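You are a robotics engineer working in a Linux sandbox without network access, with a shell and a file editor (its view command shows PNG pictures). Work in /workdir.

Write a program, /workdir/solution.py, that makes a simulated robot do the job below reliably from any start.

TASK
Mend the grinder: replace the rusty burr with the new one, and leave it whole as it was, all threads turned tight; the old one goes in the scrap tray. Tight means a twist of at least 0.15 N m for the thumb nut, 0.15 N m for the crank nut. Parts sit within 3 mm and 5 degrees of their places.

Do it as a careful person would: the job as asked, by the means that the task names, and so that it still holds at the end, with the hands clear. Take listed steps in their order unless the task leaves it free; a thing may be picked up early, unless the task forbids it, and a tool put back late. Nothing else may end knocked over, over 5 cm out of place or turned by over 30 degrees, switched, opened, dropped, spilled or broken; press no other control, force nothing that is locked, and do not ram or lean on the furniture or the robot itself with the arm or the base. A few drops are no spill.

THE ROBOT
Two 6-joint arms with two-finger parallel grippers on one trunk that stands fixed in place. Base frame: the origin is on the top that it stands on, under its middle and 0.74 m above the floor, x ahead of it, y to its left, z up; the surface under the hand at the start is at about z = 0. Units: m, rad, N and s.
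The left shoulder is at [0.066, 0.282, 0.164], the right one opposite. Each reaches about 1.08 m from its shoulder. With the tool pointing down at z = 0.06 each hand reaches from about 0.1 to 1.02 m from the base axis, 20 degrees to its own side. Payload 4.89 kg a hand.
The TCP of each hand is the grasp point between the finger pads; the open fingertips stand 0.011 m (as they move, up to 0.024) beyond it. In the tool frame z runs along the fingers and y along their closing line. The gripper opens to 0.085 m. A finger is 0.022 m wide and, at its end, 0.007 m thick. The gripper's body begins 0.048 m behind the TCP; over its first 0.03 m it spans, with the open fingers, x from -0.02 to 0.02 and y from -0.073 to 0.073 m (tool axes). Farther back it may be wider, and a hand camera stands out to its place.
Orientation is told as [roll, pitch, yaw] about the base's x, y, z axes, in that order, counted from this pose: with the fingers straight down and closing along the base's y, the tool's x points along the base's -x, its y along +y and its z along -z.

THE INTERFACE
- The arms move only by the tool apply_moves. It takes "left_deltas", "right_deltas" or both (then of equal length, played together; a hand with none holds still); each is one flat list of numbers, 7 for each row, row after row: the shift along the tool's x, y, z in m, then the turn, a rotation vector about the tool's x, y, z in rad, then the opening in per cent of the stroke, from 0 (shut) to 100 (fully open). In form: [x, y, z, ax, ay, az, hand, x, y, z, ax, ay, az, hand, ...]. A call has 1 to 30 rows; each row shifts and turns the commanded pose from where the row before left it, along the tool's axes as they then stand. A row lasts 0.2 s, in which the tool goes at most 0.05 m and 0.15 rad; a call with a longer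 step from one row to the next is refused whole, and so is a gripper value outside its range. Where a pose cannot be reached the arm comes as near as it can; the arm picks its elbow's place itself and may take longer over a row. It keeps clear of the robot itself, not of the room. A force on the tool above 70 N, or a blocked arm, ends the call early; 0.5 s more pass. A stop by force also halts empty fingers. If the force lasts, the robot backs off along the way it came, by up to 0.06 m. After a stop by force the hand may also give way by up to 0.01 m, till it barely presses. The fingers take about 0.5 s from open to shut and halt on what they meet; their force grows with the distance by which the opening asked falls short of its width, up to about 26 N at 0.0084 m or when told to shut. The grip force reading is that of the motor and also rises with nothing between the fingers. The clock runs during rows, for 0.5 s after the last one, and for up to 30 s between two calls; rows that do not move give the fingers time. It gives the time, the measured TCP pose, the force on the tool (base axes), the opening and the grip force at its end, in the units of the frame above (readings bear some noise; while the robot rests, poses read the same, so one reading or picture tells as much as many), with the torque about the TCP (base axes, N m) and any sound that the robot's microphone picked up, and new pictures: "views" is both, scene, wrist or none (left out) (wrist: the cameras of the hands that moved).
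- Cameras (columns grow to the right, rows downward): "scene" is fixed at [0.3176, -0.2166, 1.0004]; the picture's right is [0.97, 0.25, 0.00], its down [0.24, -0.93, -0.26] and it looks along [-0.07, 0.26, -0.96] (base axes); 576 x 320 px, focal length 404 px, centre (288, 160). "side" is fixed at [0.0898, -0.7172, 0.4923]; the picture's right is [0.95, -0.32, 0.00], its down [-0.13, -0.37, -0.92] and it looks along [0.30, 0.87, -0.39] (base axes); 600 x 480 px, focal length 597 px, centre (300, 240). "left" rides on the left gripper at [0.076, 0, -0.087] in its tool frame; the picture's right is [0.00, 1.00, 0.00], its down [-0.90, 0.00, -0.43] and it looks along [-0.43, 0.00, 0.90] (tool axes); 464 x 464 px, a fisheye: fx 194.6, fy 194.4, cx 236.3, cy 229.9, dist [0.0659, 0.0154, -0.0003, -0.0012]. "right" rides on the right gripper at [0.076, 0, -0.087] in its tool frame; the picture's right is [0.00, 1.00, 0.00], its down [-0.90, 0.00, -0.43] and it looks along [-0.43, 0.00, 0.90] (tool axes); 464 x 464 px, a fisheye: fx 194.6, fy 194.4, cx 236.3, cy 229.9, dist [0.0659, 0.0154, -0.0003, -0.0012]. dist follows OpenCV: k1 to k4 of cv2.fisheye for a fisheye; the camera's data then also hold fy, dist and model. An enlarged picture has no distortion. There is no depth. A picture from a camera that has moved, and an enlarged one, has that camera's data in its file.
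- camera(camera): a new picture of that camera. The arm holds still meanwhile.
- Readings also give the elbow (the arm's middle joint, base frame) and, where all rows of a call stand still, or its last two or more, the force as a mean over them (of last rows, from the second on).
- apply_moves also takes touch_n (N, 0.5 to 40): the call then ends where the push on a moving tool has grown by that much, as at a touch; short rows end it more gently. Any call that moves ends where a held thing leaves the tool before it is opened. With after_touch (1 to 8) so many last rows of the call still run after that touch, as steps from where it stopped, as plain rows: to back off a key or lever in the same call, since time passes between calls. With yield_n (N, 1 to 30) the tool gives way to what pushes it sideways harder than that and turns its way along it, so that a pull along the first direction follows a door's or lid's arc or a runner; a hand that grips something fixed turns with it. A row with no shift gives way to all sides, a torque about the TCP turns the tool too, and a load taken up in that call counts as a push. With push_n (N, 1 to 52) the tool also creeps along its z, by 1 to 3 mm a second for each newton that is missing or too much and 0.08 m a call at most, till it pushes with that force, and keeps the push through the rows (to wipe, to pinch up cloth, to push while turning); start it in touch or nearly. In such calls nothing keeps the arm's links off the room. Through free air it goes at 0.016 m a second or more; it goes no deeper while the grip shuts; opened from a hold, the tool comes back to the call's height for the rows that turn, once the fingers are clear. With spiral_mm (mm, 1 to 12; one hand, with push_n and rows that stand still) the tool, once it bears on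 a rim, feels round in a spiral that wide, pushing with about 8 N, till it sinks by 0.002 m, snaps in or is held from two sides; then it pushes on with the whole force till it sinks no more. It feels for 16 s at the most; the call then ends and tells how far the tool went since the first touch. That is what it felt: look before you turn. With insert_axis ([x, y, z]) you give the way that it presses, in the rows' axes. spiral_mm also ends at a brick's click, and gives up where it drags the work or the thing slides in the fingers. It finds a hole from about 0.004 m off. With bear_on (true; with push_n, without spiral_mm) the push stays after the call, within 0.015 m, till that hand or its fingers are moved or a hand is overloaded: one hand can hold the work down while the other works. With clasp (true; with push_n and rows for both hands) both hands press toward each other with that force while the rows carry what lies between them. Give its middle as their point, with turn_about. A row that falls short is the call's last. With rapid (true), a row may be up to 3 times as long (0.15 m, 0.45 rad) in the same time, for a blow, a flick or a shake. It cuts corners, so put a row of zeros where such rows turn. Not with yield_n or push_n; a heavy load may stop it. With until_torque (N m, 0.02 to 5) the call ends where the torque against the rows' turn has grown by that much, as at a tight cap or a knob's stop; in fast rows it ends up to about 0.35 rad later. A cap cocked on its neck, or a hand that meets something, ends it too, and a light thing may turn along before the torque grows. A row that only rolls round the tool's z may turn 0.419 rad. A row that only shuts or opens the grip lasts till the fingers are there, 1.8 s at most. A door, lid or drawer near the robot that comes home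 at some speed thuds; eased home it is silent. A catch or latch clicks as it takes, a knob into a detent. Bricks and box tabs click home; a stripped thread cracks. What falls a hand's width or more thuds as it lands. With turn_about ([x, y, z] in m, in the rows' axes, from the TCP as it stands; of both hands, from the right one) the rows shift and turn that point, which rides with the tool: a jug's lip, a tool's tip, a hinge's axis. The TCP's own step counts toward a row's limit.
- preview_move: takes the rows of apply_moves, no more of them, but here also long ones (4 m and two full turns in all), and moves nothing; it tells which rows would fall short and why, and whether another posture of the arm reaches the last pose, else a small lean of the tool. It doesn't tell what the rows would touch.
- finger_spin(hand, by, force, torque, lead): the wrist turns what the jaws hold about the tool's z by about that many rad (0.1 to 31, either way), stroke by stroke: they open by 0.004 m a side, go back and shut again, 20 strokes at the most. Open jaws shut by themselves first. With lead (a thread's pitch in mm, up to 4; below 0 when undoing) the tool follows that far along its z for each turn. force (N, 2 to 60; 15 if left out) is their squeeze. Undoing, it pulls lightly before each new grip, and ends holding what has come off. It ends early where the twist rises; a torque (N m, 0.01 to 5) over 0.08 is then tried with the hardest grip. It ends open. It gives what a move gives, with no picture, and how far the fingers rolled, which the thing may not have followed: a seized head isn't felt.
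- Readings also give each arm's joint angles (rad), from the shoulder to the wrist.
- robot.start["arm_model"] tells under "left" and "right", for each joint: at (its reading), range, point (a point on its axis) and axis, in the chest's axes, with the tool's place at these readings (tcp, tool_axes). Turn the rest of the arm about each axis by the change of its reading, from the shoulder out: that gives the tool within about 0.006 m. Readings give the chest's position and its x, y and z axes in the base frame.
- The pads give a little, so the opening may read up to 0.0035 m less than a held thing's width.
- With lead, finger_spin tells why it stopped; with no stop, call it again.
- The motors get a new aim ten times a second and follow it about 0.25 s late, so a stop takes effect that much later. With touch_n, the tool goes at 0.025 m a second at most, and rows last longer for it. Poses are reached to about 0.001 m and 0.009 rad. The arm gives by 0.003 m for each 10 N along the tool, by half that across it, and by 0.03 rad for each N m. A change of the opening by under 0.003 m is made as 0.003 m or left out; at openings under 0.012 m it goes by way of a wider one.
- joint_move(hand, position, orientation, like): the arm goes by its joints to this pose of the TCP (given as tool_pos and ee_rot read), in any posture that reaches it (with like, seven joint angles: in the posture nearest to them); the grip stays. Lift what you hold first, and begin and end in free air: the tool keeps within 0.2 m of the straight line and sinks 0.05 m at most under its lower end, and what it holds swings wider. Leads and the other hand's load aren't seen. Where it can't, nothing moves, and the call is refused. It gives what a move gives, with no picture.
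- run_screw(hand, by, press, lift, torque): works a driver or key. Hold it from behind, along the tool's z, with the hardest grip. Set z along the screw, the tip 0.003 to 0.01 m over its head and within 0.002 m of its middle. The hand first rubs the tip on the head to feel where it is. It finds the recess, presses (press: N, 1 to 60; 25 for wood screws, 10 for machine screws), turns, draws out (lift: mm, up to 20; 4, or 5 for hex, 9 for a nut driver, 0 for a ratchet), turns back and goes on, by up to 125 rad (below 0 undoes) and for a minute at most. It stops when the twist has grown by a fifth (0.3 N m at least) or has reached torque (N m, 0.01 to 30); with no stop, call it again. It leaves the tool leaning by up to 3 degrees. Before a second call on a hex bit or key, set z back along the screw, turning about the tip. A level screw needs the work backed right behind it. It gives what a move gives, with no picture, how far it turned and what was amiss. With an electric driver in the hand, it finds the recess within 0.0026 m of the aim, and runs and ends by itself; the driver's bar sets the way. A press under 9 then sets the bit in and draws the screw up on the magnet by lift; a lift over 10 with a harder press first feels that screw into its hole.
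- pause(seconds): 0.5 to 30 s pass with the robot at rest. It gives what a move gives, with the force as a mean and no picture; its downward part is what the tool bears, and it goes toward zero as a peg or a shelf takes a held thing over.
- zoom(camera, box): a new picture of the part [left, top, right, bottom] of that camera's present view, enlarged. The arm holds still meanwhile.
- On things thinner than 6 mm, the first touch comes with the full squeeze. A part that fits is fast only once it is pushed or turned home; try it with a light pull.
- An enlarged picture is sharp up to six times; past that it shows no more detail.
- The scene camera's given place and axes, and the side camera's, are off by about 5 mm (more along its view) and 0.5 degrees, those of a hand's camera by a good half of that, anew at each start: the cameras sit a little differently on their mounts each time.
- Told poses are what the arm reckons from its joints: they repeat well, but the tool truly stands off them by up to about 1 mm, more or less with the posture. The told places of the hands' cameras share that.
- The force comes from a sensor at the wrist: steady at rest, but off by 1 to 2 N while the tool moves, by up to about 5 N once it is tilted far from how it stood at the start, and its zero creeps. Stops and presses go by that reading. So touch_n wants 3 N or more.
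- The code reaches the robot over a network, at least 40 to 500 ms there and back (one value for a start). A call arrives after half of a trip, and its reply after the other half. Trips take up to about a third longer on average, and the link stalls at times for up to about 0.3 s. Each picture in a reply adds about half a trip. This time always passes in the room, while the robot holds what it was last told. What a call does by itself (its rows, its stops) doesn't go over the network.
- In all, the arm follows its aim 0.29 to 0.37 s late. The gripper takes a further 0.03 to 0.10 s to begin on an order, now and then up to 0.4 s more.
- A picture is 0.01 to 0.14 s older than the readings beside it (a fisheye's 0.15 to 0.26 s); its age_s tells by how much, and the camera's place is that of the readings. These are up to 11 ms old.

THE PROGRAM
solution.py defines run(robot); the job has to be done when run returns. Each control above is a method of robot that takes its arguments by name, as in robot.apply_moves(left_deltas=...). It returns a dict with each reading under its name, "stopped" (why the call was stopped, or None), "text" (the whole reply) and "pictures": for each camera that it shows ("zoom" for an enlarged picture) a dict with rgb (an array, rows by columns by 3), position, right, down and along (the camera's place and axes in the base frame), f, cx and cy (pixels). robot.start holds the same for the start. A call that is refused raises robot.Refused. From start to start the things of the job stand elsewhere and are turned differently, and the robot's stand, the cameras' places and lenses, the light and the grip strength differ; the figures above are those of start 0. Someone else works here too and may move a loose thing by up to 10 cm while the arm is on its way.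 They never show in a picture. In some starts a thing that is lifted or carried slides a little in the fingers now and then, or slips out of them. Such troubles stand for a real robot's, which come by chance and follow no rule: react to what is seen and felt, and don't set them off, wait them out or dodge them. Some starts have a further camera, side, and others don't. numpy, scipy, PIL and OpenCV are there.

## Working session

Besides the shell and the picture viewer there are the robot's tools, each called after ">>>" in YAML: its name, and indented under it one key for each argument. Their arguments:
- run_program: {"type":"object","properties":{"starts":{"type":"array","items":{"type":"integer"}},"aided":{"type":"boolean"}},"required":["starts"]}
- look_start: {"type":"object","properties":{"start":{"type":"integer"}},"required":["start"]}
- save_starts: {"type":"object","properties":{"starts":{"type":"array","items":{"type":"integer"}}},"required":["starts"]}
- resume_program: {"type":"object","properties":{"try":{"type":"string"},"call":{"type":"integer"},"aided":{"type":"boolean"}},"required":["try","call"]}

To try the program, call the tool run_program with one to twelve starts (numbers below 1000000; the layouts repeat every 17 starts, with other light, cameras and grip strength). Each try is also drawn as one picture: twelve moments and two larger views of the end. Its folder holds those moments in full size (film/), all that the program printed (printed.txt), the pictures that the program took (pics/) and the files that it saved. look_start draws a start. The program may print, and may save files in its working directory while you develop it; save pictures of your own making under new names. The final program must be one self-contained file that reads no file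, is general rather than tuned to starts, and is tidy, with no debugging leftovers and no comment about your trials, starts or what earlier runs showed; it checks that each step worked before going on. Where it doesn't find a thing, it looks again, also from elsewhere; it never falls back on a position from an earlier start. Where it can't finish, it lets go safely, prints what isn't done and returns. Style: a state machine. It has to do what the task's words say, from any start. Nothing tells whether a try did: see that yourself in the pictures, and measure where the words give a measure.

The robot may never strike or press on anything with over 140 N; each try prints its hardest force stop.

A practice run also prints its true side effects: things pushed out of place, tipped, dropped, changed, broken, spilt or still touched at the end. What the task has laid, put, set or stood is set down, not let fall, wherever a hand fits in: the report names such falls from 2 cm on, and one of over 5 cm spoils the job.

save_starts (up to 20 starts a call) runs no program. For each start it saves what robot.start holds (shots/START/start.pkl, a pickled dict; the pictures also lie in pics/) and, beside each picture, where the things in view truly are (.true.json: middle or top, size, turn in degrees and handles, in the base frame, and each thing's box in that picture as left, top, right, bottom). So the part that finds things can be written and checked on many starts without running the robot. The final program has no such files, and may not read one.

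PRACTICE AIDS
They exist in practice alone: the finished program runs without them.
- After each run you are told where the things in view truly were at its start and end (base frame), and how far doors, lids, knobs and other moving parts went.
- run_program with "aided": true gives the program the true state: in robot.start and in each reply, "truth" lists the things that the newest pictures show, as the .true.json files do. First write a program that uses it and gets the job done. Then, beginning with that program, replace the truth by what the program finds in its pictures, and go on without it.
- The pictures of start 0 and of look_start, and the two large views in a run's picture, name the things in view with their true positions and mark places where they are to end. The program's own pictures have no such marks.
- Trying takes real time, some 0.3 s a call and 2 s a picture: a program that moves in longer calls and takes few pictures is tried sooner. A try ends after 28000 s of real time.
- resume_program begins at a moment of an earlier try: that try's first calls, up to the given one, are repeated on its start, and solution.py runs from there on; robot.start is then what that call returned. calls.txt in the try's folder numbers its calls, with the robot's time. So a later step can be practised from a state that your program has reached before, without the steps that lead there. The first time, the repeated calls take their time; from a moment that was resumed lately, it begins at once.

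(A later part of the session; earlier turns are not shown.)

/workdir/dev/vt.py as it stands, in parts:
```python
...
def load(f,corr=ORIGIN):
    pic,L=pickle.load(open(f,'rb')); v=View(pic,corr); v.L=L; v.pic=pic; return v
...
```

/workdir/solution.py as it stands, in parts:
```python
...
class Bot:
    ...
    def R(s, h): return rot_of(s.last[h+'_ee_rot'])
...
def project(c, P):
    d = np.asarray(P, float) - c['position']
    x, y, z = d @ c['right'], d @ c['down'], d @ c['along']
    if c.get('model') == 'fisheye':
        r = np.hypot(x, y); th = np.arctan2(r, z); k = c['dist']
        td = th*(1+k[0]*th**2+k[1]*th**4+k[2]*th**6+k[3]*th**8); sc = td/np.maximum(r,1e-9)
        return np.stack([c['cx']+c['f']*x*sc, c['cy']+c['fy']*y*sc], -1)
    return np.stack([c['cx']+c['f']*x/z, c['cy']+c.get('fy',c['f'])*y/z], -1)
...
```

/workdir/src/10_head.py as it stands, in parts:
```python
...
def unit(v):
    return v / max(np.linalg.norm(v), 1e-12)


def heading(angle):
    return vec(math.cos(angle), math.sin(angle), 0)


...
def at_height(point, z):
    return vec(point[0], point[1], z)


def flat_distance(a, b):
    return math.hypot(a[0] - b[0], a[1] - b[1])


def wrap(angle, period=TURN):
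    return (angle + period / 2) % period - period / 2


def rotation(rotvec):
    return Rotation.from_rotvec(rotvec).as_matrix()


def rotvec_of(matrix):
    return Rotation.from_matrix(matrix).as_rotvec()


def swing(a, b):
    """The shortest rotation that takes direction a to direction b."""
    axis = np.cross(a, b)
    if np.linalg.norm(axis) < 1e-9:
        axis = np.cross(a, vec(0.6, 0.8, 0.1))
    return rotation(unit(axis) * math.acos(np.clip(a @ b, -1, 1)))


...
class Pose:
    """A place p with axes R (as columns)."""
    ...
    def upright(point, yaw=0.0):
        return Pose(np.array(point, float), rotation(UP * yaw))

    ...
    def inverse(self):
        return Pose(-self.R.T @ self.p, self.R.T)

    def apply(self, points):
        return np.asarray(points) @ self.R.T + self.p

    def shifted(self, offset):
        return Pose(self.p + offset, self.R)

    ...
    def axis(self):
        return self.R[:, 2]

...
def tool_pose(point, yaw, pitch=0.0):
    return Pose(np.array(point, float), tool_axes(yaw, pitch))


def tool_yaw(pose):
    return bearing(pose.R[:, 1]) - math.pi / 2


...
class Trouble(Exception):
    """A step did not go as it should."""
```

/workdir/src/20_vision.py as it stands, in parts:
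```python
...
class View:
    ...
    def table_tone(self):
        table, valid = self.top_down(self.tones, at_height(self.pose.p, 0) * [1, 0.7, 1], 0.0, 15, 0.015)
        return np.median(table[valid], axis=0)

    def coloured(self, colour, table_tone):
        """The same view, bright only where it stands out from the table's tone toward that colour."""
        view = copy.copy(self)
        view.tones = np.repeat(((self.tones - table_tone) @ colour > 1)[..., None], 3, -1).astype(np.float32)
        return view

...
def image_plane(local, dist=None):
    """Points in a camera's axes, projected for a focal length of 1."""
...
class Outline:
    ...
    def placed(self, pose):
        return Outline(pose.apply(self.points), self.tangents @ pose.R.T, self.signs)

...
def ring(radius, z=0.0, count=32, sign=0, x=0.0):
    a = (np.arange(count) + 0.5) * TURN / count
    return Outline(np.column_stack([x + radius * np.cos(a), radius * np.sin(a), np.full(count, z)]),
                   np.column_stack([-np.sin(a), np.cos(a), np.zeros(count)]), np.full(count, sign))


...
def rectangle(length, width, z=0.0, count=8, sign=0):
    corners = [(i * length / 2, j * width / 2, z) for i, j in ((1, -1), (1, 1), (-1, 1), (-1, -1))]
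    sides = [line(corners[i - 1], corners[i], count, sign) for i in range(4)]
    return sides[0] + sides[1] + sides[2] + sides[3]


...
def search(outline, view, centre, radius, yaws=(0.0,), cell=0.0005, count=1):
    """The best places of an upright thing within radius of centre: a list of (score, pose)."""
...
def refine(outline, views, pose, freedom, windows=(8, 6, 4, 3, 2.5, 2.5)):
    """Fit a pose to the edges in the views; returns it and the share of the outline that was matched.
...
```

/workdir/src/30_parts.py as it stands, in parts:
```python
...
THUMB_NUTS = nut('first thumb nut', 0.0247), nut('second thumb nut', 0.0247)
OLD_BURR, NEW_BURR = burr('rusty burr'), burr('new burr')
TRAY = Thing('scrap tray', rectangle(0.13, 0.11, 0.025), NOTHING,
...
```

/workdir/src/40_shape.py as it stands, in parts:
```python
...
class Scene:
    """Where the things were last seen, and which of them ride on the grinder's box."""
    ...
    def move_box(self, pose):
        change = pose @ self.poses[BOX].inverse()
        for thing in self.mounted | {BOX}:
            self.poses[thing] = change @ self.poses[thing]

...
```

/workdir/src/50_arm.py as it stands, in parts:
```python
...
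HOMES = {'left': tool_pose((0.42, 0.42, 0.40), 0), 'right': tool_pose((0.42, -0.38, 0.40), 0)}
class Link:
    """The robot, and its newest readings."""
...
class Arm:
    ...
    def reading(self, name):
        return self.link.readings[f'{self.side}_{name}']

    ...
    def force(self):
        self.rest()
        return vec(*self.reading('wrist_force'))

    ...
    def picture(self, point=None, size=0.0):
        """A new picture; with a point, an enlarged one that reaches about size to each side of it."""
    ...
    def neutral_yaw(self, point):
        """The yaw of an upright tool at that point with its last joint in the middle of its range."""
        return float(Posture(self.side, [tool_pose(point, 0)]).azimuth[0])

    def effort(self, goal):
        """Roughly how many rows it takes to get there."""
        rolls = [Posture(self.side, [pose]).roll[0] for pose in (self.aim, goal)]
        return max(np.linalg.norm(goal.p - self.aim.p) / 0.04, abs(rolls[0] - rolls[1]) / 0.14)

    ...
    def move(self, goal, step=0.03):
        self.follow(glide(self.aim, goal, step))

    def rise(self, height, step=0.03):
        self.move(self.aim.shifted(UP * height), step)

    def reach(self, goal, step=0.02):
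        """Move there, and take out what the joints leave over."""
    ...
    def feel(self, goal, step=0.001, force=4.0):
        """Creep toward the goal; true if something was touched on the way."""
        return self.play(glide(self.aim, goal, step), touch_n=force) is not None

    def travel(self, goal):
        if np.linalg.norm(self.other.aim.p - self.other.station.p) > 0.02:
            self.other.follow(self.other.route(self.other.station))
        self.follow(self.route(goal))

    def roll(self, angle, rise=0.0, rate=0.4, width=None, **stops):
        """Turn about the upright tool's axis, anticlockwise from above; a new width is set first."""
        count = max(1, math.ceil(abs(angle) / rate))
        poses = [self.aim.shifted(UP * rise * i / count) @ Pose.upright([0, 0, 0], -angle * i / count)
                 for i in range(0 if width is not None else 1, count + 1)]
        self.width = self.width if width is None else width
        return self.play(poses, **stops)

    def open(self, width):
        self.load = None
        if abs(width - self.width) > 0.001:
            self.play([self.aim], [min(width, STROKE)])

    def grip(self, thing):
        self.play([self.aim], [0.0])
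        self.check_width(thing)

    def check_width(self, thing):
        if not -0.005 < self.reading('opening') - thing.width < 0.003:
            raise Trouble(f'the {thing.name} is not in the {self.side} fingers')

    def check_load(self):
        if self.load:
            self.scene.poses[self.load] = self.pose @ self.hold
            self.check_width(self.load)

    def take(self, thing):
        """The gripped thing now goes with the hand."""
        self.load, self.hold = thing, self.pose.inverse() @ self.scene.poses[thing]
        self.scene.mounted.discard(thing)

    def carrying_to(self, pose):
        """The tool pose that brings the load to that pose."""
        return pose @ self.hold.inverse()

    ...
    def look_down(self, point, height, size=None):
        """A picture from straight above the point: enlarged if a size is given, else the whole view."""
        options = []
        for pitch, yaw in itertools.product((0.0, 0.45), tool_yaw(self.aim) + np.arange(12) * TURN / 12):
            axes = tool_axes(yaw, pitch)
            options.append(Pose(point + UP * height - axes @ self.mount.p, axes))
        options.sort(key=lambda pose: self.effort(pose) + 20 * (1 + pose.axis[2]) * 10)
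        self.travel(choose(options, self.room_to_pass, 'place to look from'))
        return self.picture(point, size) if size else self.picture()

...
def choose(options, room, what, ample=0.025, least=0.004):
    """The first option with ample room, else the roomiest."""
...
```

```bash
cd /workdir; python3 - <<'E'
s=open('/workdir/src/50_arm.py').read()
s=s.replace("""        poses = [self.aim.shifted(UP * rise * i / count) @ Pose.upright([0, 0, 0], -angle * i / count)
""","""        poses = [self.aim @ Pose.upright(-UP * rise * i / count, -angle * i / count)
""")
s=s.replace("self.effort(pose) + 20 * (1 + pose.axis[2]) * 10","self.effort(pose) + 200 * (1 + pose.axis[2])")
open('/workdir/src/50_arm.py','w').write(s)
E
cat > src/55_sight.py <<'E'


# ---------------------------------------------------------------- finding things

FLAT = (0.003, 0.003, 0.0005, 0.002, 0.002, 0.05)
LOOSE = (0.003, 0.003, 0.003, 0.1, 0.1, 0.1)
WORK_AREA = vec(0.38, 0, 0), 0.5


def turns(period, count):
    return np.arange(count) * period / count


def around(yaw, reach, count):
    return yaw + np.linspace(-reach, reach, count)


def fit(outline, view, guess, radius, yaws, freedom=FLAT, cell=0.0005, count=2):
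    """Search near the guess and refine; returns the pose that matches best, and how well."""
    fits = [refine(outline, [view], pose, freedom) for _, pose in search(outline, view, guess, radius, yaws, cell, count)]
    return max(fits, key=lambda result: result[1])


def nearest_twin(pose, yaw, period):
    """The pose, turned by its symmetry to lie nearest to that yaw."""
    return pose @ Pose.upright([0, 0, 0], wrap(pose.yaw - yaw, period) - wrap(pose.yaw - yaw))


def solve_mounting(sightings, guess):
    """A hand camera's mounting error, and a point's place, from views of that point at a known height."""
    def unpack(x):
        return Pose(x[:3] * 0.004, rotation(x[3:6] * 0.005)), guess + x[6:] * [0.01, 0.01, 0.0001]

    def misfit(x):
        correction, point = unpack(x)
        errors = [image_plane((camera @ correction).inverse().apply(point)) - image_plane(local)
                  for camera, local in sightings]
        return np.concatenate([np.ravel(errors) / 0.001, x])

    solution = least_squares(misfit, np.zeros(9))
    return (*unpack(solution.x), float(np.abs(solution.fun[:-9]).max()) * 0.001)
E
cat > src/60_job.py <<'E'


# ---------------------------------------------------------------- the job

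TWIST = 0.23
BURR_LEAN = 0.87
KNOB_LEAN = -1.13


def upright_grasps(x, z, yaws):
    return [tool_pose((x, 0, z), yaw) for yaw in yaws]


def burr_grasp(yaw):
    """The hand leans, camera on top, so that the spindle passes between the camera and the fingers."""
    return tool_pose((0, 0, -0.013), yaw, BURR_LEAN) @ Pose.upright([0, 0, -0.012])


GRIP_HEIGHTS = {CRANK_NUT: 0.011, THUMB_NUTS[0]: 0.0155, THUMB_NUTS[1]: 0.0155}
HOPPER_GRASPS = upright_grasps(0, 0.096, (0, math.pi))
CRANK_GRASPS = upright_grasps(0.028, 0.010, (0,))
BURR_GRASPS = [burr_grasp(yaw) for yaw in turns(TURN, 24)]
REST_HEIGHTS = {CRANK_NUT: NUT_HEIGHT, THUMB_NUTS[0]: NUT_HEIGHT, THUMB_NUTS[1]: NUT_HEIGHT,
                CRANK: HUB_HEIGHT, HOPPER: 0.0}


class Job:
    def __init__(self, robot):
        self.link, self.scene = Link(robot), Scene()
        self.poses = self.scene.poses
        self.arms = self.left, self.right = [Arm(self.link, self.scene, side) for side in ('left', 'right')]
        self.left.other, self.right.other = self.right, self.left
        self.crank_yaw = 0.0
        self.worker = {}

    # ------------------------------------------------------------ looking

    def seat(self, thing):
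        """Where a part belongs, as the box and the spindle now stand."""
        box = self.poses[BOX]
        if thing is HOPPER:
            return box.shifted(UP * BOX_TOP)
        if thing in THUMB_NUTS:
            return box @ Pose.upright(UP * BOX_TOP, math.pi * THUMB_NUTS.index(thing)) \
                @ Pose.upright((STUD_RADIUS, 0, THUMB_NUT_TOP - BOX_TOP))
        spindle = self.poses[SPINDLE]
        height = {CRANK_NUT: CRANK_NUT_TOP, CRANK: HUB_TOP}.get(thing, BURR_TOP)
        return Pose.upright(at_height(spindle.p, height), spindle.yaw)

    def box_outline(self):
        """The edges of the box and of what is mounted on it, in the box's axes."""
        outline = BOX.outline
        if HOPPER in self.scene.mounted:
            outline += HOPPER.outline.placed(Pose.upright(UP * BOX_TOP))
        else:
            outline += ring(0.0215, BOX_TOP, 20)
        for thing, x in zip(THUMB_NUTS, (STUD_RADIUS, -STUD_RADIUS)):
            mounted = thing in self.scene.mounted
            outline += ring(0.012, THUMB_NUT_TOP, 16, x=x) if mounted else ring(0.003, STUD_TOP, 16, -1, x)
        return outline

    def scan(self, thing, arm, view, area=WORK_AREA):
        """The best match for one of the large things in a whole picture: (score, pose)."""
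        if thing is LEAFLET:
            return search(LEAFLET.outline, view, *area, turns(TURN, 120), 0.006)[0]
        if thing is BOX:
            return search(self.box_outline(), view, *area, turns(math.pi, 36), 0.003)[0]
        view = view.coloured(RED if thing is TRAY else GREY, arm.table_tone)
        return search(thing.outline, view, *area, turns(math.pi, 36), 0.004)[0]

    def locate_box(self, arm):
        box = self.poses[BOX]
        view = arm.look_down(box.p + UP * BOX_TOP, 0.29, 0.115)
        pose, match = fit(self.box_outline(), view, box.p, 0.02, around(box.yaw, 0.15, 11), cell=0.001)
        self.note('box', view, self.box_outline(), pose, match)
        if match < 0.3:
            raise Trouble('the grinder is not where it was')
        self.scene.move_box(pose)
        return view

    def locate_crank(self, arm, view):
        """The way that the mounted crank points."""
        hub = self.poses[CRANK].p
        _, pose = search(CRANK.outline, view.coloured(RED, arm.table_tone), hub, 0.001, turns(TURN, 180), 0.001)[0]
        pose, match = refine(CRANK.outline, [view], Pose.upright(hub, pose.yaw), (0, 0.0005, 0.001, 0, 0, 0.05))
        self.note('crank', view, CRANK.outline, pose, match)
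        if match < 0.3:
            raise Trouble('the crank is not on the spindle')
        self.set_crank_yaw(pose.yaw)

    def set_crank_yaw(self, yaw):
        for thing in (SPINDLE, CRANK):
            self.poses[thing] = Pose.upright(self.poses[thing].p, yaw)

    def sight(self, arm, thing, radius=0.01, freedom=FLAT, view=None):
        """Measure a thing again from where the hand stands."""
        guess = self.poses[thing]
        outline = FINE.get(thing, thing.outline)
        size = np.hypot(*outline.points[:, :2].T).max() * 0.7 + radius
        middle = guess.apply(outline.points.mean(0))
        view = view or arm.picture(middle, size)
        yaws = (guess.yaw,) if thing in GRIP_HEIGHTS else around(guess.yaw, 0.2, 11)
        pose, match = fit(outline, view, guess.p, radius, yaws, freedom, cell=0.0004)
        self.note(thing.name, view, outline, pose, match)
        if match < 0.35:
            raise Trouble(f'the {thing.name} is not where it was')
        self.poses[thing] = pose
        return pose

    def measure_load(self, arm):
        """See how the load sits in the fingers."""
        thing = arm.load
        outline = FINE.get(thing, thing.outline)
        size = np.hypot(*outline.points[:, :2].T).max() * 0.7 + 0.008
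        view = arm.picture((arm.pose @ arm.hold).apply(outline.points.mean(0)), size)
        guess = arm.pose @ arm.hold
        starts = [guess] + [Pose(pose.p, guess.R) for _, pose in search(outline, view, guess.p, 0.006, (guess.yaw,), 0.0004)]
        pose, match = max((refine(outline, [view], start, LOOSE) for start in starts), key=lambda result: result[1])
        self.note('held ' + thing.name, view, outline, pose, match, guess)
        if match < 0.35:
            raise Trouble(f'the {thing.name} is not seen in the fingers')
        if thing in GRIP_HEIGHTS:
            pose = Pose(pose.p, swing(guess.axis, pose.axis) @ guess.R)
        arm.hold = arm.pose.inverse() @ pose
        self.poses[thing] = pose

    def note(self, *arguments):
        pass

    # ------------------------------------------------------------ first look

    def survey(self):
        views = []
        for arm in self.arms:
            arm.travel(arm.station)
            views.append(arm.picture())
            arm.table_tone = views[-1].table_tone()
        self.scene.mounted = {SPINDLE, OLD_BURR, HOPPER, *THUMB_NUTS, CRANK, CRANK_NUT}
        found = {}
        for thing in (BOX, TRAY, BOARD, LEAFLET):
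            score, found[thing] = max((self.scan(thing, arm, view) for arm, view in zip(self.arms, views)),
                                      key=lambda result: result[0])
            self.note(thing.name, views[thing is TRAY], thing.outline, found[thing], score)
            if score < 0.4:
                raise Trouble(f'the {thing.name} is not in sight')
        self.poses.update(found)
        self.poses[SPINDLE] = self.poses[BOX].shifted(UP * SPINDLE_TOP)
        for thing in self.scene.mounted - {SPINDLE}:
            self.poses[thing] = self.seat(thing)
        self.locate_crank(self.left, self.locate_box(self.left))
        self.crank_yaw = self.poses[CRANK].yaw

    def calibrate(self):
        """Measure how each hand camera sits, by looking at the crank nut from all round."""
        for arm in self.arms[::-1]:
            sightings = []
            neutral = arm.neutral_yaw(self.poses[CRANK_NUT].p)
            for turn, offset in ((2.1, (0.05, 0.03, 0.05)), (2.1, (0, 0, 0.05)), (0, (0, 0, 0.05)), (0, (0, 0, 0.1)),
                                 (0, (0.076, 0, 0.06)), (-2.1, (0, 0, 0.05)), (-2.1, (0.05, -0.03, 0.05))):
                nut_top = self.poses[CRANK_NUT].p
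                arm.travel(tool_pose(Pose.upright(nut_top, neutral + turn).apply(offset), neutral + turn))
                view = arm.picture(nut_top, 0.025)
                seen = self.sight(arm, CRANK_NUT, 0.015, (0.003, 0.003, 0.006, 0, 0, 0), view)
                sightings.append((view.told, view.pose.inverse().apply(seen.p)))
                self.poses[CRANK_NUT] = Pose.upright(nut_top)
            arm.correction, nut_top, error = solve_mounting(sightings, nut_top)
            self.note('calibration', arm.correction.p, rotvec_of(arm.correction.R), nut_top, error)
            if error > 0.006:
                arm.correction = ORIGIN
                raise Trouble(f'the {arm.side} camera\'s views do not agree')
            self.poses[CRANK_NUT] = Pose.upright(nut_top)
        self.locate_crank(self.left, self.locate_box(self.left))
        self.find_new_burr(self.left)

    def find_new_burr(self, arm):
        board = self.poses[BOARD]
        view = arm.look_down(board.p, 0.28, 0.12)
        board, match = fit(BOARD.outline, view, board.p, 0.02, around(board.yaw, 0.1, 5), cell=0.002)
        self.note('board', view, BOARD.outline, board, match)
        self.poses[BOARD] = board
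        score, pose = search(NEW_BURR.outline, view, at_height(board.p, 0.037), 0.11, turns(math.pi / 2, 6), 0.001)[0]
        self.note('new burr', view, NEW_BURR.outline, pose, score)
        self.poses[NEW_BURR] = pose

    def measure_burr(self, arm):
        """The burr may lean on the board's edge: two close views give its place and its lean."""
        guess = self.poses[NEW_BURR]
        views = [arm.look_down(guess.p, 0.17, 0.03)]
        first, match = fit(NEW_BURR.outline, views[0], guess.p, 0.015, turns(math.pi / 2, 9),
                           (0.002, 0.002, 0.005, 0.3, 0.3, 0.1), cell=0.0007, count=3)
        self.note('new burr', views[0], NEW_BURR.outline, first, match)
        sideways = [arm.aim.shifted(0.07 * heading(tool_yaw(arm.aim) + turn))
                    for turn in (math.pi, 2.3, -2.3, 1.57, -1.57, 0.8, -0.8)]
        arm.travel(choose(sideways, arm.room_to_pass, 'second place to look from'))
        views.append(arm.picture(first.p, 0.03))
        square = rectangle(0.013, 0.013, count=10, sign=1)
        fits = []
        for depth in np.arange(-0.012, 0.0121, 0.004):
            start = first.shifted(unit(first.p - views[0].pose.p) * depth)
            fits.append(refine(square, views, start, (0.003, 0.003, 0.004, 0.3, 0.3, 0.1), (14, 12, 10, 8, 6, 4, 3, 2.5)))
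        pose, match = max(fits, key=lambda result: result[1])
        self.note('new burr', views[1], NEW_BURR.outline, pose, match)
        if match < 0.5:
            raise Trouble('the new burr is not clearly seen')
        self.poses[NEW_BURR] = pose

    # ------------------------------------------------------------ picking up and setting down

    def approach(self, arm, thing, grasp, height=0.04):
        """Hover over the thing, measure it again, and bring the open fingers round it."""
        arm.open(thing.width + 0.02)
        arm.travel((self.poses[thing] @ grasp).shifted(UP * height))
        pose = self.sight(arm, thing, freedom=LOOSE if thing is CRANK else FLAT)
        goal = Pose.upright(pose.p, pose.yaw) @ grasp if thing is not CRANK else pose @ grasp
        arm.reach(goal.shifted(UP * 0.016))
        if arm.feel(goal, step=0.004, force=6):
            arm.rise(0.02)
            raise Trouble(f'the fingers met something at the {thing.name}')
        arm.reach(goal)

    def lift(self, arm, thing, tight, height):
        """Lift the gripped thing: warily over the stretch where it may catch, then on to that height."""
        arm.take(thing)
        start = arm.aim
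        if tight and arm.feel(start.shifted(UP * tight), step=0.004, force=9):
            raise Trouble(f'the {thing.name} does not come free')
        arm.move(start.shifted(UP * height), 0.015)

    def set_down(self, arm, pose, opening=0.012):
        """Lower the load till it stands at that pose, let go and come away."""
        thing = arm.load
        arm.travel(arm.carrying_to(pose.shifted(UP * 0.03)))
        self.measure_load(arm)
        arm.reach(arm.carrying_to(pose.shifted(UP * 0.006)))
        arm.feel(arm.carrying_to(pose.shifted(-UP * 0.0015)))
        arm.check_load()
        self.note('set down', thing.name, self.poses[thing].p - pose.p, arm.force())
        if self.poses[thing].p[2] > pose.p[2] + 0.004:
            arm.rise(0.03)
            raise Trouble(f'the {thing.name} met something before it stood')
        arm.open(thing.width + opening)
        arm.rise(0.04)
        self.poses[thing] = pose

    def park(self, arm):
        """Set the load down on a free patch of the table."""
        thing, start = arm.load, self.poses[arm.load]
        yaws = start.yaw + (np.array([0, 1, -1, 2, -2, 3, -3]) * (0.5 if thing in (CRANK, HOPPER) else 0.9))
        spots = [vec(x, y, REST_HEIGHTS[thing]) for x in np.arange(0.1, 0.61, 0.025) for y in np.arange(-0.4, 0.41, 0.025)]
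        side = 1 if arm is self.left else -1
        spots.sort(key=lambda spot: flat_distance(spot, start.p) - 0.2 * side * np.clip(spot[1] - start.p[1], -0.1, 0.1))

        def room(pose):
            spheres = placed(thing.spheres, pose)
            free = min(self.scene.room(spheres, [thing]) - 0.015, gap(spheres, FIXTURES) - 0.07,
                       gap(spheres, placed(NEW_BURR.spheres, self.poses[NEW_BURR])) - 0.07)
            return free if free < 0.004 else min(free, arm.room([arm.carrying_to(pose)], thing.width + 0.03) - 0.01)

        self.set_down(arm, choose((Pose.upright(spot, yaw) for spot in spots for yaw in yaws), room,
                                  f'free place for the {thing.name}', ample=0.02))

    def assign(self, thing, grasps, room):
        """The arm and grasp that have the most room, the left arm first."""
        options = [(arm, grasp) for arm in self.arms for grasp in sorted(grasps, key=lambda grasp: arm.effort(self.poses[thing] @ grasp))]
        self.worker[thing] = choose(options, lambda option: room(*option), f'way to grip the {thing.name}')
        return self.worker[thing]

    def fetch(self, thing):
        """Pick a parked part up again."""
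        arm, grasp = self.worker[thing]
        if thing in GRIP_HEIGHTS:
            options = sorted(upright_grasps(0, GRIP_HEIGHTS[thing], turns(TURN, 12)),
                             key=lambda grasp: arm.effort(self.poses[thing] @ grasp))
            grasp = choose(options, lambda grasp: arm.room([self.poses[thing] @ grasp], thing.width + 0.02, [thing]),
                           f'way to grip the {thing.name}')
        self.approach(arm, thing, grasp)
        arm.grip(thing)
        self.lift(arm, thing, 0, 0.03)
        return arm

    def insert(self, arm, seat, entry, slack=0.0015):
        """Lower the load onto its seat from that height above it, feeling for the way if it catches."""
        thing = arm.load
        arm.travel(arm.carrying_to(seat.shifted(UP * (entry + 0.02))))
        self.measure_load(arm)
        arm.reach(arm.carrying_to(seat.shifted(UP * entry)))
        nudges = [ORIGIN] + [Pose.upright(heading(turn) * size) for size in (0.001, 0.002) for turn in turns(TURN, 6)]
        for nudge in nudges:
            target = seat @ nudge
            height = (arm.pose @ arm.hold).p[2] - seat.p[2]
            if nudge is not ORIGIN:
                arm.rise(0.003)
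                arm.reach(arm.carrying_to(target.shifted(UP * (height + 0.003))))
            arm.feel(arm.carrying_to(target.shifted(-UP * 0.002)), step=0.002, force=5)
            arm.check_load()
            height = self.poses[thing].p[2] - seat.p[2]
            self.note('insert', thing.name, nudge.p, height, arm.force(), arm.reading('torque'))
            if height < slack:
                return
        raise Trouble(f'the {thing.name} does not go onto its seat')

    def release(self, arm, rise, opening=0.012):
        thing = arm.load
        arm.open(thing.width + opening)
        arm.rise(rise, 0.015)
        self.scene.mounted.add(thing)

    # ------------------------------------------------------------ the crank as a handle on the spindle

    def crank_nut_grasp(self, turn=0.0):
        nut_pose = self.poses[CRANK_NUT]
        return tool_pose(UP * GRIP_HEIGHTS[CRANK_NUT], self.left.neutral_yaw(nut_pose.p) + turn - nut_pose.yaw)

    def swing_crank(self, yaw):
        """Turn the crank to point that way, by its nut and only the way that tightens it."""
        angle = (self.poses[CRANK].yaw - yaw) % TURN
        if abs(wrap(angle)) < 0.04:
            return
        count = math.ceil(angle / 5.4)
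        self.approach(self.left, CRANK_NUT, self.crank_nut_grasp(angle / count / 2))
        for stroke in range(count):
            if stroke:
                self.left.roll(angle / count)
            self.left.grip(CRANK_NUT)
            self.left.roll(-angle / count, rate=0.25)
            self.left.open(CRANK_NUT.width + 0.01)
        self.left.rise(0.045)
        self.set_crank_yaw(yaw)

    def knob_pose(self, yaw):
        return tool_pose(at_height(self.poses[SPINDLE].p + heading(yaw) * 0.088, 0.216), yaw + math.pi, KNOB_LEAN)

    def knob_room(self, yaw):
        pose = self.knob_pose(yaw)
        self.left.station = self.poses[CRANK_NUT] @ self.crank_nut_grasp()
        room = self.right.room([pose, pose @ Pose.upright([0, 0, -0.06])], 0.045, [CRANK])
        self.left.station = HOMES['left']
        return room

    def hold_knob(self):
        """The right fingers go round the knob, so that the spindle cannot turn."""
        pose = self.knob_pose(self.poses[CRANK].yaw)
        self.right.open(0.05)
        self.left.station = self.left.aim
        try:
            self.right.travel(pose @ Pose.upright([0, 0, -0.06]))
        finally:
            self.left.station = HOMES['left']
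        self.right.move(pose @ Pose.upright([0, 0, -0.03]))
        if self.right.feel(pose, step=0.005, force=8):
            raise Trouble('the right fingers met something at the knob')
        self.right.open(0.027)
        self.right.station = pose

    def free_knob(self):
        self.right.open(0.05)
        self.right.move(self.right.aim @ Pose.upright([0, 0, -0.06]), 0.015)
        self.right.station = HOMES['right']

    # ------------------------------------------------------------ threads

    def unscrew(self, arm, nut_, span):
        """From the clockwise end of the span: turn the nut off by strokes, and end holding it free."""
        height, turned, due = arm.aim.p[2], 0.0, THREAD_TURNS + 0.3
        while turned < 12:
            risen = [PITCH * min(count, THREAD_TURNS) for count in (turned, turned + span / TURN)]
            arm.roll(span, risen[1] - risen[0], width=0.0)
            arm.check_width(nut_)
            turned += span / TURN
            if turned >= due:
                before = arm.force()[2]
                arm.rise(0.003, 0.001)
                pull = before - arm.force()[2]
                self.note('pull', nut_.name, turned, pull)
                if pull < 2.0:
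                    self.poses[nut_] = Pose.upright(arm.pose.p - UP * GRIP_HEIGHTS[nut_], self.poses[nut_].yaw)
                    return
                arm.rise(-0.003)
                due = turned + 0.7
            arm.roll(-span, height + risen[1] - arm.pose.p[2], width=nut_.width + 0.008)
        raise Trouble(f'the {nut_.name} does not come off')

    def screw_on(self, arm, nut_, span, seated):
        """From the anticlockwise end of the span: turn the nut down by strokes till it is tight."""
        turned = 0.0
        while turned < 10:
            left = THREAD_TURNS - turned
            share = min(span, max(left - 0.4, 0) * TURN) if left > 0.45 else min(span, 1.3)
            slow = left <= 0.45
            sunk = [PITCH * min(count, THREAD_TURNS) for count in (turned, turned + share / TURN)]
            start = arm.aim
            arm.grip(nut_)
            before = arm.twist()
            stopped = arm.roll(-share, sunk[0] - sunk[1], rate=0.06 if slow else 0.4, until_torque=TWIST)
            twist = arm.twist() - before
            done = -wrap(tool_yaw(arm.aim) - tool_yaw(start)) if stopped else share
            turned += done / TURN
            self.note('stroke', nut_.name, round(turned, 2), twist, arm.force(), arm.pose.p[2] - seated, stopped)
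            if stopped:
                return
            arm.roll(done, seated + PITCH * max(THREAD_TURNS - turned, 0) - arm.pose.p[2], width=nut_.width + 0.008)
        raise Trouble(f'the {nut_.name} does not grow tight')

    def thumb_grasp(self, turn):
        return tool_pose(UP * GRIP_HEIGHTS[THUMB_NUTS[0]], math.pi + turn)

    # ------------------------------------------------------------ taking apart

    def take_off_crank_nut(self):
        self.swing_crank(choose(-0.96 + np.array([0, -1, 1, -2, 2, -3, 3, -4, 4, -5, -6, -7]) * 0.17, self.knob_room,
                                'way to hold the knob'))
        self.worker[CRANK_NUT] = self.left, None
        self.locate_crank(self.left, self.locate_box(self.left))
        self.hold_knob()
        self.approach(self.left, CRANK_NUT, self.crank_nut_grasp(-2.8))
        self.unscrew(self.left, CRANK_NUT, 5.6)
        self.lift(self.left, CRANK_NUT, 0.008, 0.035)
        self.free_knob()
        self.park(self.left)

    def take_off_crank(self):
        arm, grasp = self.assign(CRANK, CRANK_GRASPS, lambda arm, grasp: arm.room([self.poses[CRANK] @ grasp], ignore=self.scene.mounted))
        self.approach(arm, CRANK, grasp)
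        arm.grip(CRANK)
        self.lift(arm, CRANK, 0.024, 0.045)
        self.park(arm)

    def take_off_thumb_nut(self, nut_):
        self.poses[nut_] = self.seat(nut_)
        arm, _ = self.assign(nut_, [self.thumb_grasp(0)], lambda arm, _: arm.room(
            [self.poses[nut_] @ self.thumb_grasp(turn) for turn in (-0.62, 0, 0.62)], 0.033, self.scene.mounted))
        self.locate_box(arm)
        self.approach(arm, nut_, self.thumb_grasp(0), 0.09)
        arm.open(nut_.width + 0.008)
        arm.roll(-0.62)
        self.unscrew(arm, nut_, 1.24)
        self.lift(arm, nut_, 0.008, 0.02)
        arm.roll(-0.62)
        arm.move(arm.aim.shifted(self.seat(nut_).R[:, 0] * 0.04))
        self.park(arm)

    def take_off_hopper(self):
        self.poses[HOPPER] = self.seat(HOPPER)
        arm, grasp = self.assign(HOPPER, HOPPER_GRASPS, lambda arm, grasp: arm.room(
            [(self.poses[HOPPER] @ grasp).shifted(UP * z) for z in (0, 0.14)], ignore=self.scene.mounted))
        self.locate_box(arm)
        self.approach(arm, HOPPER, grasp, 0.06)
        arm.grip(HOPPER)
        self.lift(arm, HOPPER, 0.06, 0.145)
        self.park(arm)

    def burr_room(self, arm, grasp, pose):
        """The clearance for a hand that slides a burr along the spindle."""
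        return arm.room([(pose @ grasp).shifted(UP * z) for z in (0, 0.06, 0.135)], 0.05, [SPINDLE, OLD_BURR, NEW_BURR])

    def scrap_old_burr(self):
        self.poses[OLD_BURR] = self.seat(OLD_BURR)
        self.arms.reverse()
        arm, grasp = self.assign(OLD_BURR, BURR_GRASPS, lambda arm, grasp: self.burr_room(arm, grasp, self.poses[OLD_BURR]))
        self.arms.reverse()
        self.locate_box(arm)
        self.locate_spindle(arm)
        goal = self.seat(OLD_BURR) @ grasp
        self.slide_in(arm, goal, 0.056)
        arm.grip(OLD_BURR)
        self.poses[OLD_BURR] = self.seat(OLD_BURR)
        self.lift(arm, OLD_BURR, 0.12, 0.14)
        tray = self.poses[TRAY]
        options = [Pose.upright(at_height(tray.p, TRAY_FLOOR + BURR_HEIGHT), yaw) for yaw in turns(TURN, 16)]
        options.sort(key=lambda pose: arm.effort(arm.carrying_to(pose)))
        self.set_down(arm, choose(options, lambda pose: arm.room([arm.carrying_to(pose)], 0.05, [TRAY]), 'way to the tray'))

    def slide_in(self, arm, goal, width):
        """Bring the leaning hand down beside the spindle, then forward round it."""
        arm.open(width)
        back = -0.05 * goal.axis
        arm.travel(goal.shifted(back))
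        arm.reach(goal.shifted(0.5 * back))
        if arm.feel(goal, step=0.004, force=6):
            arm.move(goal.shifted(back))
            raise Trouble('the fingers met something at the burr')
        arm.reach(goal)

    def locate_spindle(self, arm):
        spindle = self.poses[SPINDLE]
        view = arm.look_down(spindle.p, 0.15, 0.02)
        pose, match = fit(SPINDLE.outline, view, spindle.p, 0.008, around(spindle.yaw, math.pi / 4, 19), cell=0.0003)
        self.note('spindle', view, SPINDLE.outline, pose, match)
        if match < 0.35:
            raise Trouble('the spindle is not where it was')
        self.poses[SPINDLE] = Pose.upright(at_height(pose.p, SPINDLE_TOP), pose.yaw)

    # ------------------------------------------------------------ putting together

    def fit_new_burr(self):
        self.locate_box(self.left)
        self.locate_spindle(self.left)
        self.find_new_burr(self.left)
        self.measure_burr(self.left)
        seats = [self.seat(NEW_BURR) @ Pose.upright([0, 0, 0], yaw) for yaw in turns(TURN, 4)]

        def room(arm, grasp):
            goal = self.poses[NEW_BURR] @ grasp
            picking = arm.room([goal, goal.shifted(-0.05 * goal.axis), goal.shifted(UP * 0.04)], 0.05, [NEW_BURR])
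            return picking if picking < 0 else min(picking, max(self.burr_room(arm, grasp, seat) for seat in seats))

        arm, grasp = self.assign(NEW_BURR, BURR_GRASPS, room)
        self.slide_in(arm, self.poses[NEW_BURR] @ grasp, 0.05)
        arm.grip(NEW_BURR)
        self.lift(arm, NEW_BURR, 0, 0.05)
        seat = max(seats, key=lambda seat: self.burr_room(arm, grasp, seat))
        self.insert(arm, seat, SPINDLE_TOP - BURR_TOP + BURR_HEIGHT + 0.004)
        arm.open(0.052)
        arm.move(arm.aim.shifted(-0.05 * arm.aim.axis), 0.015)
        self.scene.mounted.add(NEW_BURR)

    def fit_hopper(self):
        arm, _ = self.worker[HOPPER]
        self.locate_box(arm)
        self.locate_spindle(arm)
        self.fetch(HOPPER)
        self.insert(arm, self.seat(HOPPER), SPINDLE_TOP - BOX_TOP + 0.004)
        self.release(arm, 0.06)

    def fit_thumb_nut(self, nut_):
        arm = self.fetch(nut_)
        self.locate_box(arm)
        seat = self.seat(nut_)
        stud = Pose.upright(at_height(seat.p, STUD_TOP))
        view = arm.look_down(stud.p, 0.15, 0.02)
        stud, match = fit(STUD, view, stud.p, 0.005, (0,), cell=0.0003)
        self.note('stud', view, STUD, stud, match, seat)
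        seat = Pose(at_height(stud.p, THUMB_NUT_TOP), seat.R)
        self.start_nut(arm, nut_, seat, seat.yaw + math.pi)
        arm.open(nut_.width + 0.008)
        arm.roll(0.62)
        self.screw_on(arm, nut_, 1.24, THUMB_NUT_TOP + GRIP_HEIGHTS[nut_])
        arm.open(nut_.width + 0.01)
        arm.rise(0.1, 0.015)
        self.poses[nut_] = seat
        self.scene.mounted.add(nut_)

    def start_nut(self, arm, nut_, seat, yaw):
        """Put the held nut onto the start of its thread, with the hand at that yaw."""
        held = arm.aim @ arm.hold
        start = Pose.upright(seat.p + UP * PITCH * THREAD_TURNS, held.yaw + yaw - tool_yaw(arm.aim))
        self.insert(arm, start, 0.011)

    def fit_crank(self):
        arm, _ = self.worker[CRANK]
        self.locate_box(arm)
        self.locate_spindle(arm)
        self.fetch(CRANK)
        self.insert(arm, self.seat(CRANK), SPINDLE_TOP - HUB_TOP + HUB_HEIGHT + 0.004)
        self.release(arm, 0.05)

    def fit_crank_nut(self):
        self.locate_crank(self.left, self.locate_box(self.left))
        self.hold_knob()
        arm = self.fetch(CRANK_NUT)
        view = arm.look_down(self.poses[SPINDLE].p, 0.15, 0.02)
        tip, match = fit(STUD, view, self.poses[SPINDLE].p, 0.005, (0,), cell=0.0003)
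        self.note('tip', view, STUD, tip, match, self.poses[SPINDLE])
        seat = Pose.upright(at_height(tip.p, CRANK_NUT_TOP))
        self.start_nut(arm, CRANK_NUT, seat, arm.neutral_yaw(seat.p) + 2.8)
        arm.load = None
        self.screw_on(arm, CRANK_NUT, 5.6, CRANK_NUT_TOP + GRIP_HEIGHTS[CRANK_NUT])
        arm.open(CRANK_NUT.width + 0.01)
        arm.rise(0.05)
        self.poses[CRANK_NUT] = seat
        self.scene.mounted.add(CRANK_NUT)
        self.free_knob()

    def finish(self):
        self.swing_crank(self.crank_yaw)
        self.locate_crank(self.left, self.locate_box(self.left))
        for arm in self.arms:
            arm.travel(arm.station)


STUD = ring(0.003, -0.0008, 24, -1) + ring(0.0021, 0, 16)
FINE = {CRANK: CRANK.outline + ring(0.012, count=32) + rectangle(0.0086, 0.0086, count=5, sign=1),
        HOPPER: HOPPER.outline + ring(0.0116, 0.090, 24)}

STEPS = [('survey',), ('calibrate',), ('take_off_crank_nut',), ('take_off_crank',),
         ('take_off_thumb_nut', THUMB_NUTS[0]), ('take_off_thumb_nut', THUMB_NUTS[1]), ('take_off_hopper',),
         ('scrap_old_burr',), ('fit_new_burr',), ('fit_hopper',), ('fit_thumb_nut', THUMB_NUTS[0]),
         ('fit_thumb_nut', THUMB_NUTS[1]), ('fit_crank',), ('fit_crank_nut',), ('finish',)]
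E
cat > dev/debug.py <<'E'


# ================================================================ development wrapper (not in the final file)
import pickle, os, traceback, time, io, glob, json
np.set_printoptions(precision=4, suppress=True, linewidth=170)
_LOG = []
_S = dict(calls=0, pics=0, truth={}, job=None)
def log(*a):
    s = ' '.join(str(np.round(x, 4)) if isinstance(x, (float, np.floating, np.ndarray)) else str(x) for x in a)
    with open('log.txt', 'a') as f: f.write('[%d %.0fs] %s\n' % (_S['calls'], _S['job'].link.readings['clock'] if _S['job'] else 0, s))
_call = Link.call
def _logged_call(self, control, **kw):
    t = time.process_time()
    r = _call(self, control, **kw); _S['calls'] += 1
    skip = ('clock', 'left_', 'right_', 'chest', 'left joints', 'right joints')
    extra = [l for l in r['text'].split('\n') if l and not l.startswith(skip)]
    if control in ('apply_moves', 'pause', 'joint_move') and (r['stopped'] or any('sound' in l or 'heard' in l or 'short' in l for l in extra)): log('   STOP/SOUND', r['stopped'], str(extra)[:300])
    with open('trace.txt', 'a') as f:
        f.write('%d %s %s t=%.1f ' % (_S['calls'], control, {k: (len(v)//7 if k.endswith('deltas') else v) for k, v in kw.items()}, r.get('clock', 0)) + ' | '.join('%s %s %s F%s T%s w%s q%s' % (h[0], r[h+'_tool_pos'], r[h+'_ee_rot'], r[h+'_wrist_force'], r[h+'_torque'], r[h+'_opening'], r[h+'_joint angles'][-1]) for h in ('left', 'right') if h+'_tool_pos' in r) + ' ' + str(extra)[:200] + '\n')
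    for t in r.get('truth') or []:
        n = t['name']
        if n == 'thumb nut': _S['truth'].setdefault('tn', []).append(t); _S['truth']['tn'] = _S['truth']['tn'][-2:]
        _S['truth'][n] = t
    if r.get('pictures'):
        _S['lastpic'] = list(r['pictures'].values())[0]; _S['lasttruth'] = r.get('truth')
    return r
Link.call = _logged_call
_picture = Arm.picture
def _saved_picture(self, point=None, size=0.0):
    v = _picture(self, point, size); _S['pics'] += 1; v.number = _S['calls']; v.truth = _S['lasttruth']
    os.makedirs('v', exist_ok=True)
    pickle.dump(dict(pic=_S['lastpic'], corr=(self.correction.p, self.correction.R), tool=(self.pose.p, self.pose.R), side=self.side, truth=v.truth, tone=self.table_tone), open('v/%04d.pkl' % v.number, 'wb'))
    return v
Arm.picture = _saved_picture
_NAMES = {'box': 'grinder box', 'crank': 'grinder crank', 'hopper': 'grinder hopper', 'spindle': 'grinder spindle', 'new burr': 'burr', 'leaflet': 'grinder leaflet', 'board': 'spares board', 'first thumb nut': 'thumb nut', 'second thumb nut': 'thumb nut', 'tip': 'grinder spindle'}
def _note(self, name, *a):
    if a and isinstance(a[0], View):
        v, o, p, m = a[:4]
        im = np.clip(v.rgb * 1.4, 0, 255).astype(np.uint8).copy()
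        for u, w in v.project(o.placed(p).points):
            if abs(u) < 3000 and abs(w) < 3000: cv2.circle(im, (int(u * 16), int(w * 16)), 16, (0, 255, 0), -1, cv2.LINE_AA, 4)
        cv2.imwrite('v/%04d_%s.jpg' % (v.number, name.replace(' ', '_')), im[..., ::-1])
        pickle.dump((p.p, p.R), open('v/%04d_%s.pose' % (v.number, name.replace(' ', '_')), 'wb'))
        n = name.replace('held ', ''); n = _NAMES.get(n, n)
        T = sorted([t for t in (v.truth or []) if t['name'] == n and 'centre' in t], key=lambda t: flat_distance(t['centre'], p.p))
        log(name, 'm=%.2f' % m, np.round(p.p * 1000, 1), 'yaw %.1f tilt %.1f' % (math.degrees(p.yaw), math.degrees(p.tilt)),
            ('d=%s' % np.round((p.p - a[4].p) * 1000, 1)) if len(a) > 4 else '', ('| T %s %s %s' % (T[0]['centre'], T[0]['yaw'], T[0]['tilt'])) if T else '')
    else: log(name, *a)
Job.note = _note
_THINGS = {t.name: t for t in list(globals().values()) + list(THUMB_NUTS) if isinstance(t, Thing)}
class _P(pickle.Pickler):
    def persistent_id(self, o):
        if isinstance(o, Thing): return ('thing', o.name)
        if o is _S['robot']: return ('robot',)
        if isinstance(o, type) and o.__name__ in ('Job', 'Arm', 'Link', 'Scene', 'Pose', 'View', 'State') and o is globals().get(o.__name__): return ('class', o.__name__)
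class _U(pickle.Unpickler):
    def persistent_load(self, k): return _THINGS[k[1]] if k[0] == 'thing' else _S['robot'] if k[0] == 'robot' else globals()[k[1]]
def checkpoint(job, i):
    os.makedirs('ck', exist_ok=True)
    job.link.readings['pictures'] = {}
    with open('ck/%.2f_%.4f.ck' % (job.link.readings['clock'], job.link.readings['left_tool_pos'][0]), 'wb') as f: _P(f).dump((job, i, _S['calls']))
def restore(robot):
    s = robot.start
    if s['clock'] < 0.01: return Job(robot), 0
    best = None
    for f in glob.glob('/workdir/runs/*/ck/*.ck'):
        c, x = map(float, os.path.basename(f)[:-3].split('_'))
        d = abs(c - s['clock']) + 100 * abs(x - s['left_tool_pos'][0])
        if best is None or d < best[0]: best = (d, f)
    job, i, _S['calls'] = _U(open(best[1], 'rb')).load()
    job.link.readings.update(s); print('restored', best)
    return job, i
def run(robot):
    _S['robot'] = robot
    job, first = restore(robot); _S['job'] = job
    try:
        for i in range(first, len(STEPS)):
            if i >= STOP_AT: break
            name, *args = STEPS[i]
            checkpoint(job, i); log('=====', i, name, *[a.name for a in args])
            getattr(job, name)(*args)
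        checkpoint(job, i); print('END', i, 'calls', _S['calls'])
    except Exception as e:
        log(traceback.format_exc()); print('FAIL', name, repr(e)[:200], 'calls', _S['calls'])
E
cat > dev/build.sh <<'E'
#!/bin/bash
# usage: build.sh [stop_at] [extra file]
cd /workdir; cat src/*.py dev/debug.py > solution.py; echo "STOP_AT = ${1:-99}" >> solution.py; [ -n "$2" ] && cat $2 >> solution.py; python3 -c "import solution" && wc -l solution.py
E
chmod +x dev/build.sh; dev/build.sh 4
```

```text
1479 solution.py
```

>>> run_program:
  starts: [8,2]
  aided: true

```text
start 8: the program ran to its end; ended at 10 s after 7 calls; force stops 0; side effects: none; picture: runs/013_start8/film.png
truly, at the start (base frame, m): grinder box middle [0.211, 0.058, 0.053], turned -22.0 degrees; grounds box middle [0.202, 0.035, 0.035], turned -22.0 degrees; grinder spindle middle [0.211, 0.058, 0.137], turned -67.0 degrees; burr middle [0.199, 0.29, 0.022], turned 173.0 degrees; grinder hopper middle [0.211, 0.058, 0.133], turned 23.0 degrees; grinder crank middle [0.228, 0.019, 0.207], turned -67.0 degrees; thumb nut middle [0.136, 0.027, 0.101], turned -22.0 degrees; thumb nut middle [0.287, 0.09, 0.101], turned -22.0 degrees; crank nut middle [0.212, 0.058, 0.205], turned -67.0 degrees; rusty burr middle [0.211, 0.058, 0.107], turned -67.0 degrees; grinder scrap top [0.264, -0.161, 0.004], turned -122.0 degrees; grinder leaflet middle [0.555, 0.003, 0.133], turned -101.0 degrees; scrap tray middle [0.264, -0.161, 0.013], turned -122.0 degrees
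truly, at the end (base frame, m): grinder box middle [0.211, 0.058, 0.053], turned -22.0 degrees; grounds box middle [0.202, 0.035, 0.035], turned -22.0 degrees; grinder spindle middle [0.211, 0.058, 0.137], turned -67.0 degrees; burr middle [0.199, 0.29, 0.022], turned 173.0 degrees; grinder hopper middle [0.211, 0.058, 0.133], turned 23.0 degrees; grinder crank middle [0.228, 0.019, 0.207], turned -67.0 degrees; thumb nut middle [0.136, 0.027, 0.101], turned -22.0 degrees; thumb nut middle [0.287, 0.09, 0.101], turned -22.0 degrees; crank nut middle [0.212, 0.058, 0.205], turned -67.0 degrees; rusty burr middle [0.211, 0.058, 0.107], turned -67.0 degrees; grinder scrap top [0.264, -0.161, 0.004], turned -122.0 degrees; spares board middle [0.243, 0.365, 0.013], turned -74.0 degrees
FAIL survey Trouble('the box is not in sight') calls 7

start 2: the program ran to its end; ended at 311 s after 179 calls; force stops 0; side effects: none; picture: runs/013_start2/film.png
truly, at the start (base frame, m): grinder box middle [0.39, 0.055, 0.053], turned -143.0 degrees; grounds box middle [0.375, 0.075, 0.035], turned -143.0 degrees; grinder spindle middle [0.389, 0.055, 0.137], turned 172.0 degrees; burr middle [0.287, 0.335, 0.022], turned 2.0 degrees; grinder hopper middle [0.39, 0.055, 0.133], turned -98.0 degrees; grinder crank middle [0.347, 0.061, 0.207], turned 172.0 degrees; thumb nut middle [0.401, 0.137, 0.101], turned -143.0 degrees; thumb nut middle [0.379, -0.026, 0.101], turned -143.0 degrees; crank nut middle [0.389, 0.056, 0.205], turned 172.0 degrees; rusty burr middle [0.39, 0.055, 0.107], turned 172.0 degrees; grinder scrap top [0.372, -0.158, 0.004], turned -89.0 degrees; grinder leaflet middle [0.636, 0.08, 0.133], turned -87.0 degrees; spares board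 middle [0.363, 0.333, 0.013], turned -70.0 degrees
truly, at the end (base frame, m): grinder box middle [0.39, 0.055, 0.053], turned -143.0 degrees; grounds box middle [0.375, 0.075, 0.035], turned -143.0 degrees; grinder spindle middle [0.39, 0.055, 0.137], turned -52.0 degrees; burr middle [0.287, 0.335, 0.022], turned 2.0 degrees; grinder hopper middle [0.39, 0.055, 0.133], turned -98.0 degrees; grinder crank middle [0.217, 0.125, 0.02], turned -142.0 degrees; thumb nut middle [0.401, 0.137, 0.101], turned -143.0 degrees; thumb nut middle [0.379, -0.026, 0.101], turned -143.0 degrees; crank nut middle [0.325, 0.2, 0.007], turned 41.0 degrees; grinder scrap top [0.372, -0.158, 0.004], turned -89.0 degrees; spares board middle [0.363, 0.333, 0.013], turned -70.0 degrees; scrap tray middle [0.372, -0.158, 0.013], turned -89.0 degrees; grinder leaflet middle [0.636, 0.08, 0.133], turned -87.0 degrees
END 4 calls 179
```

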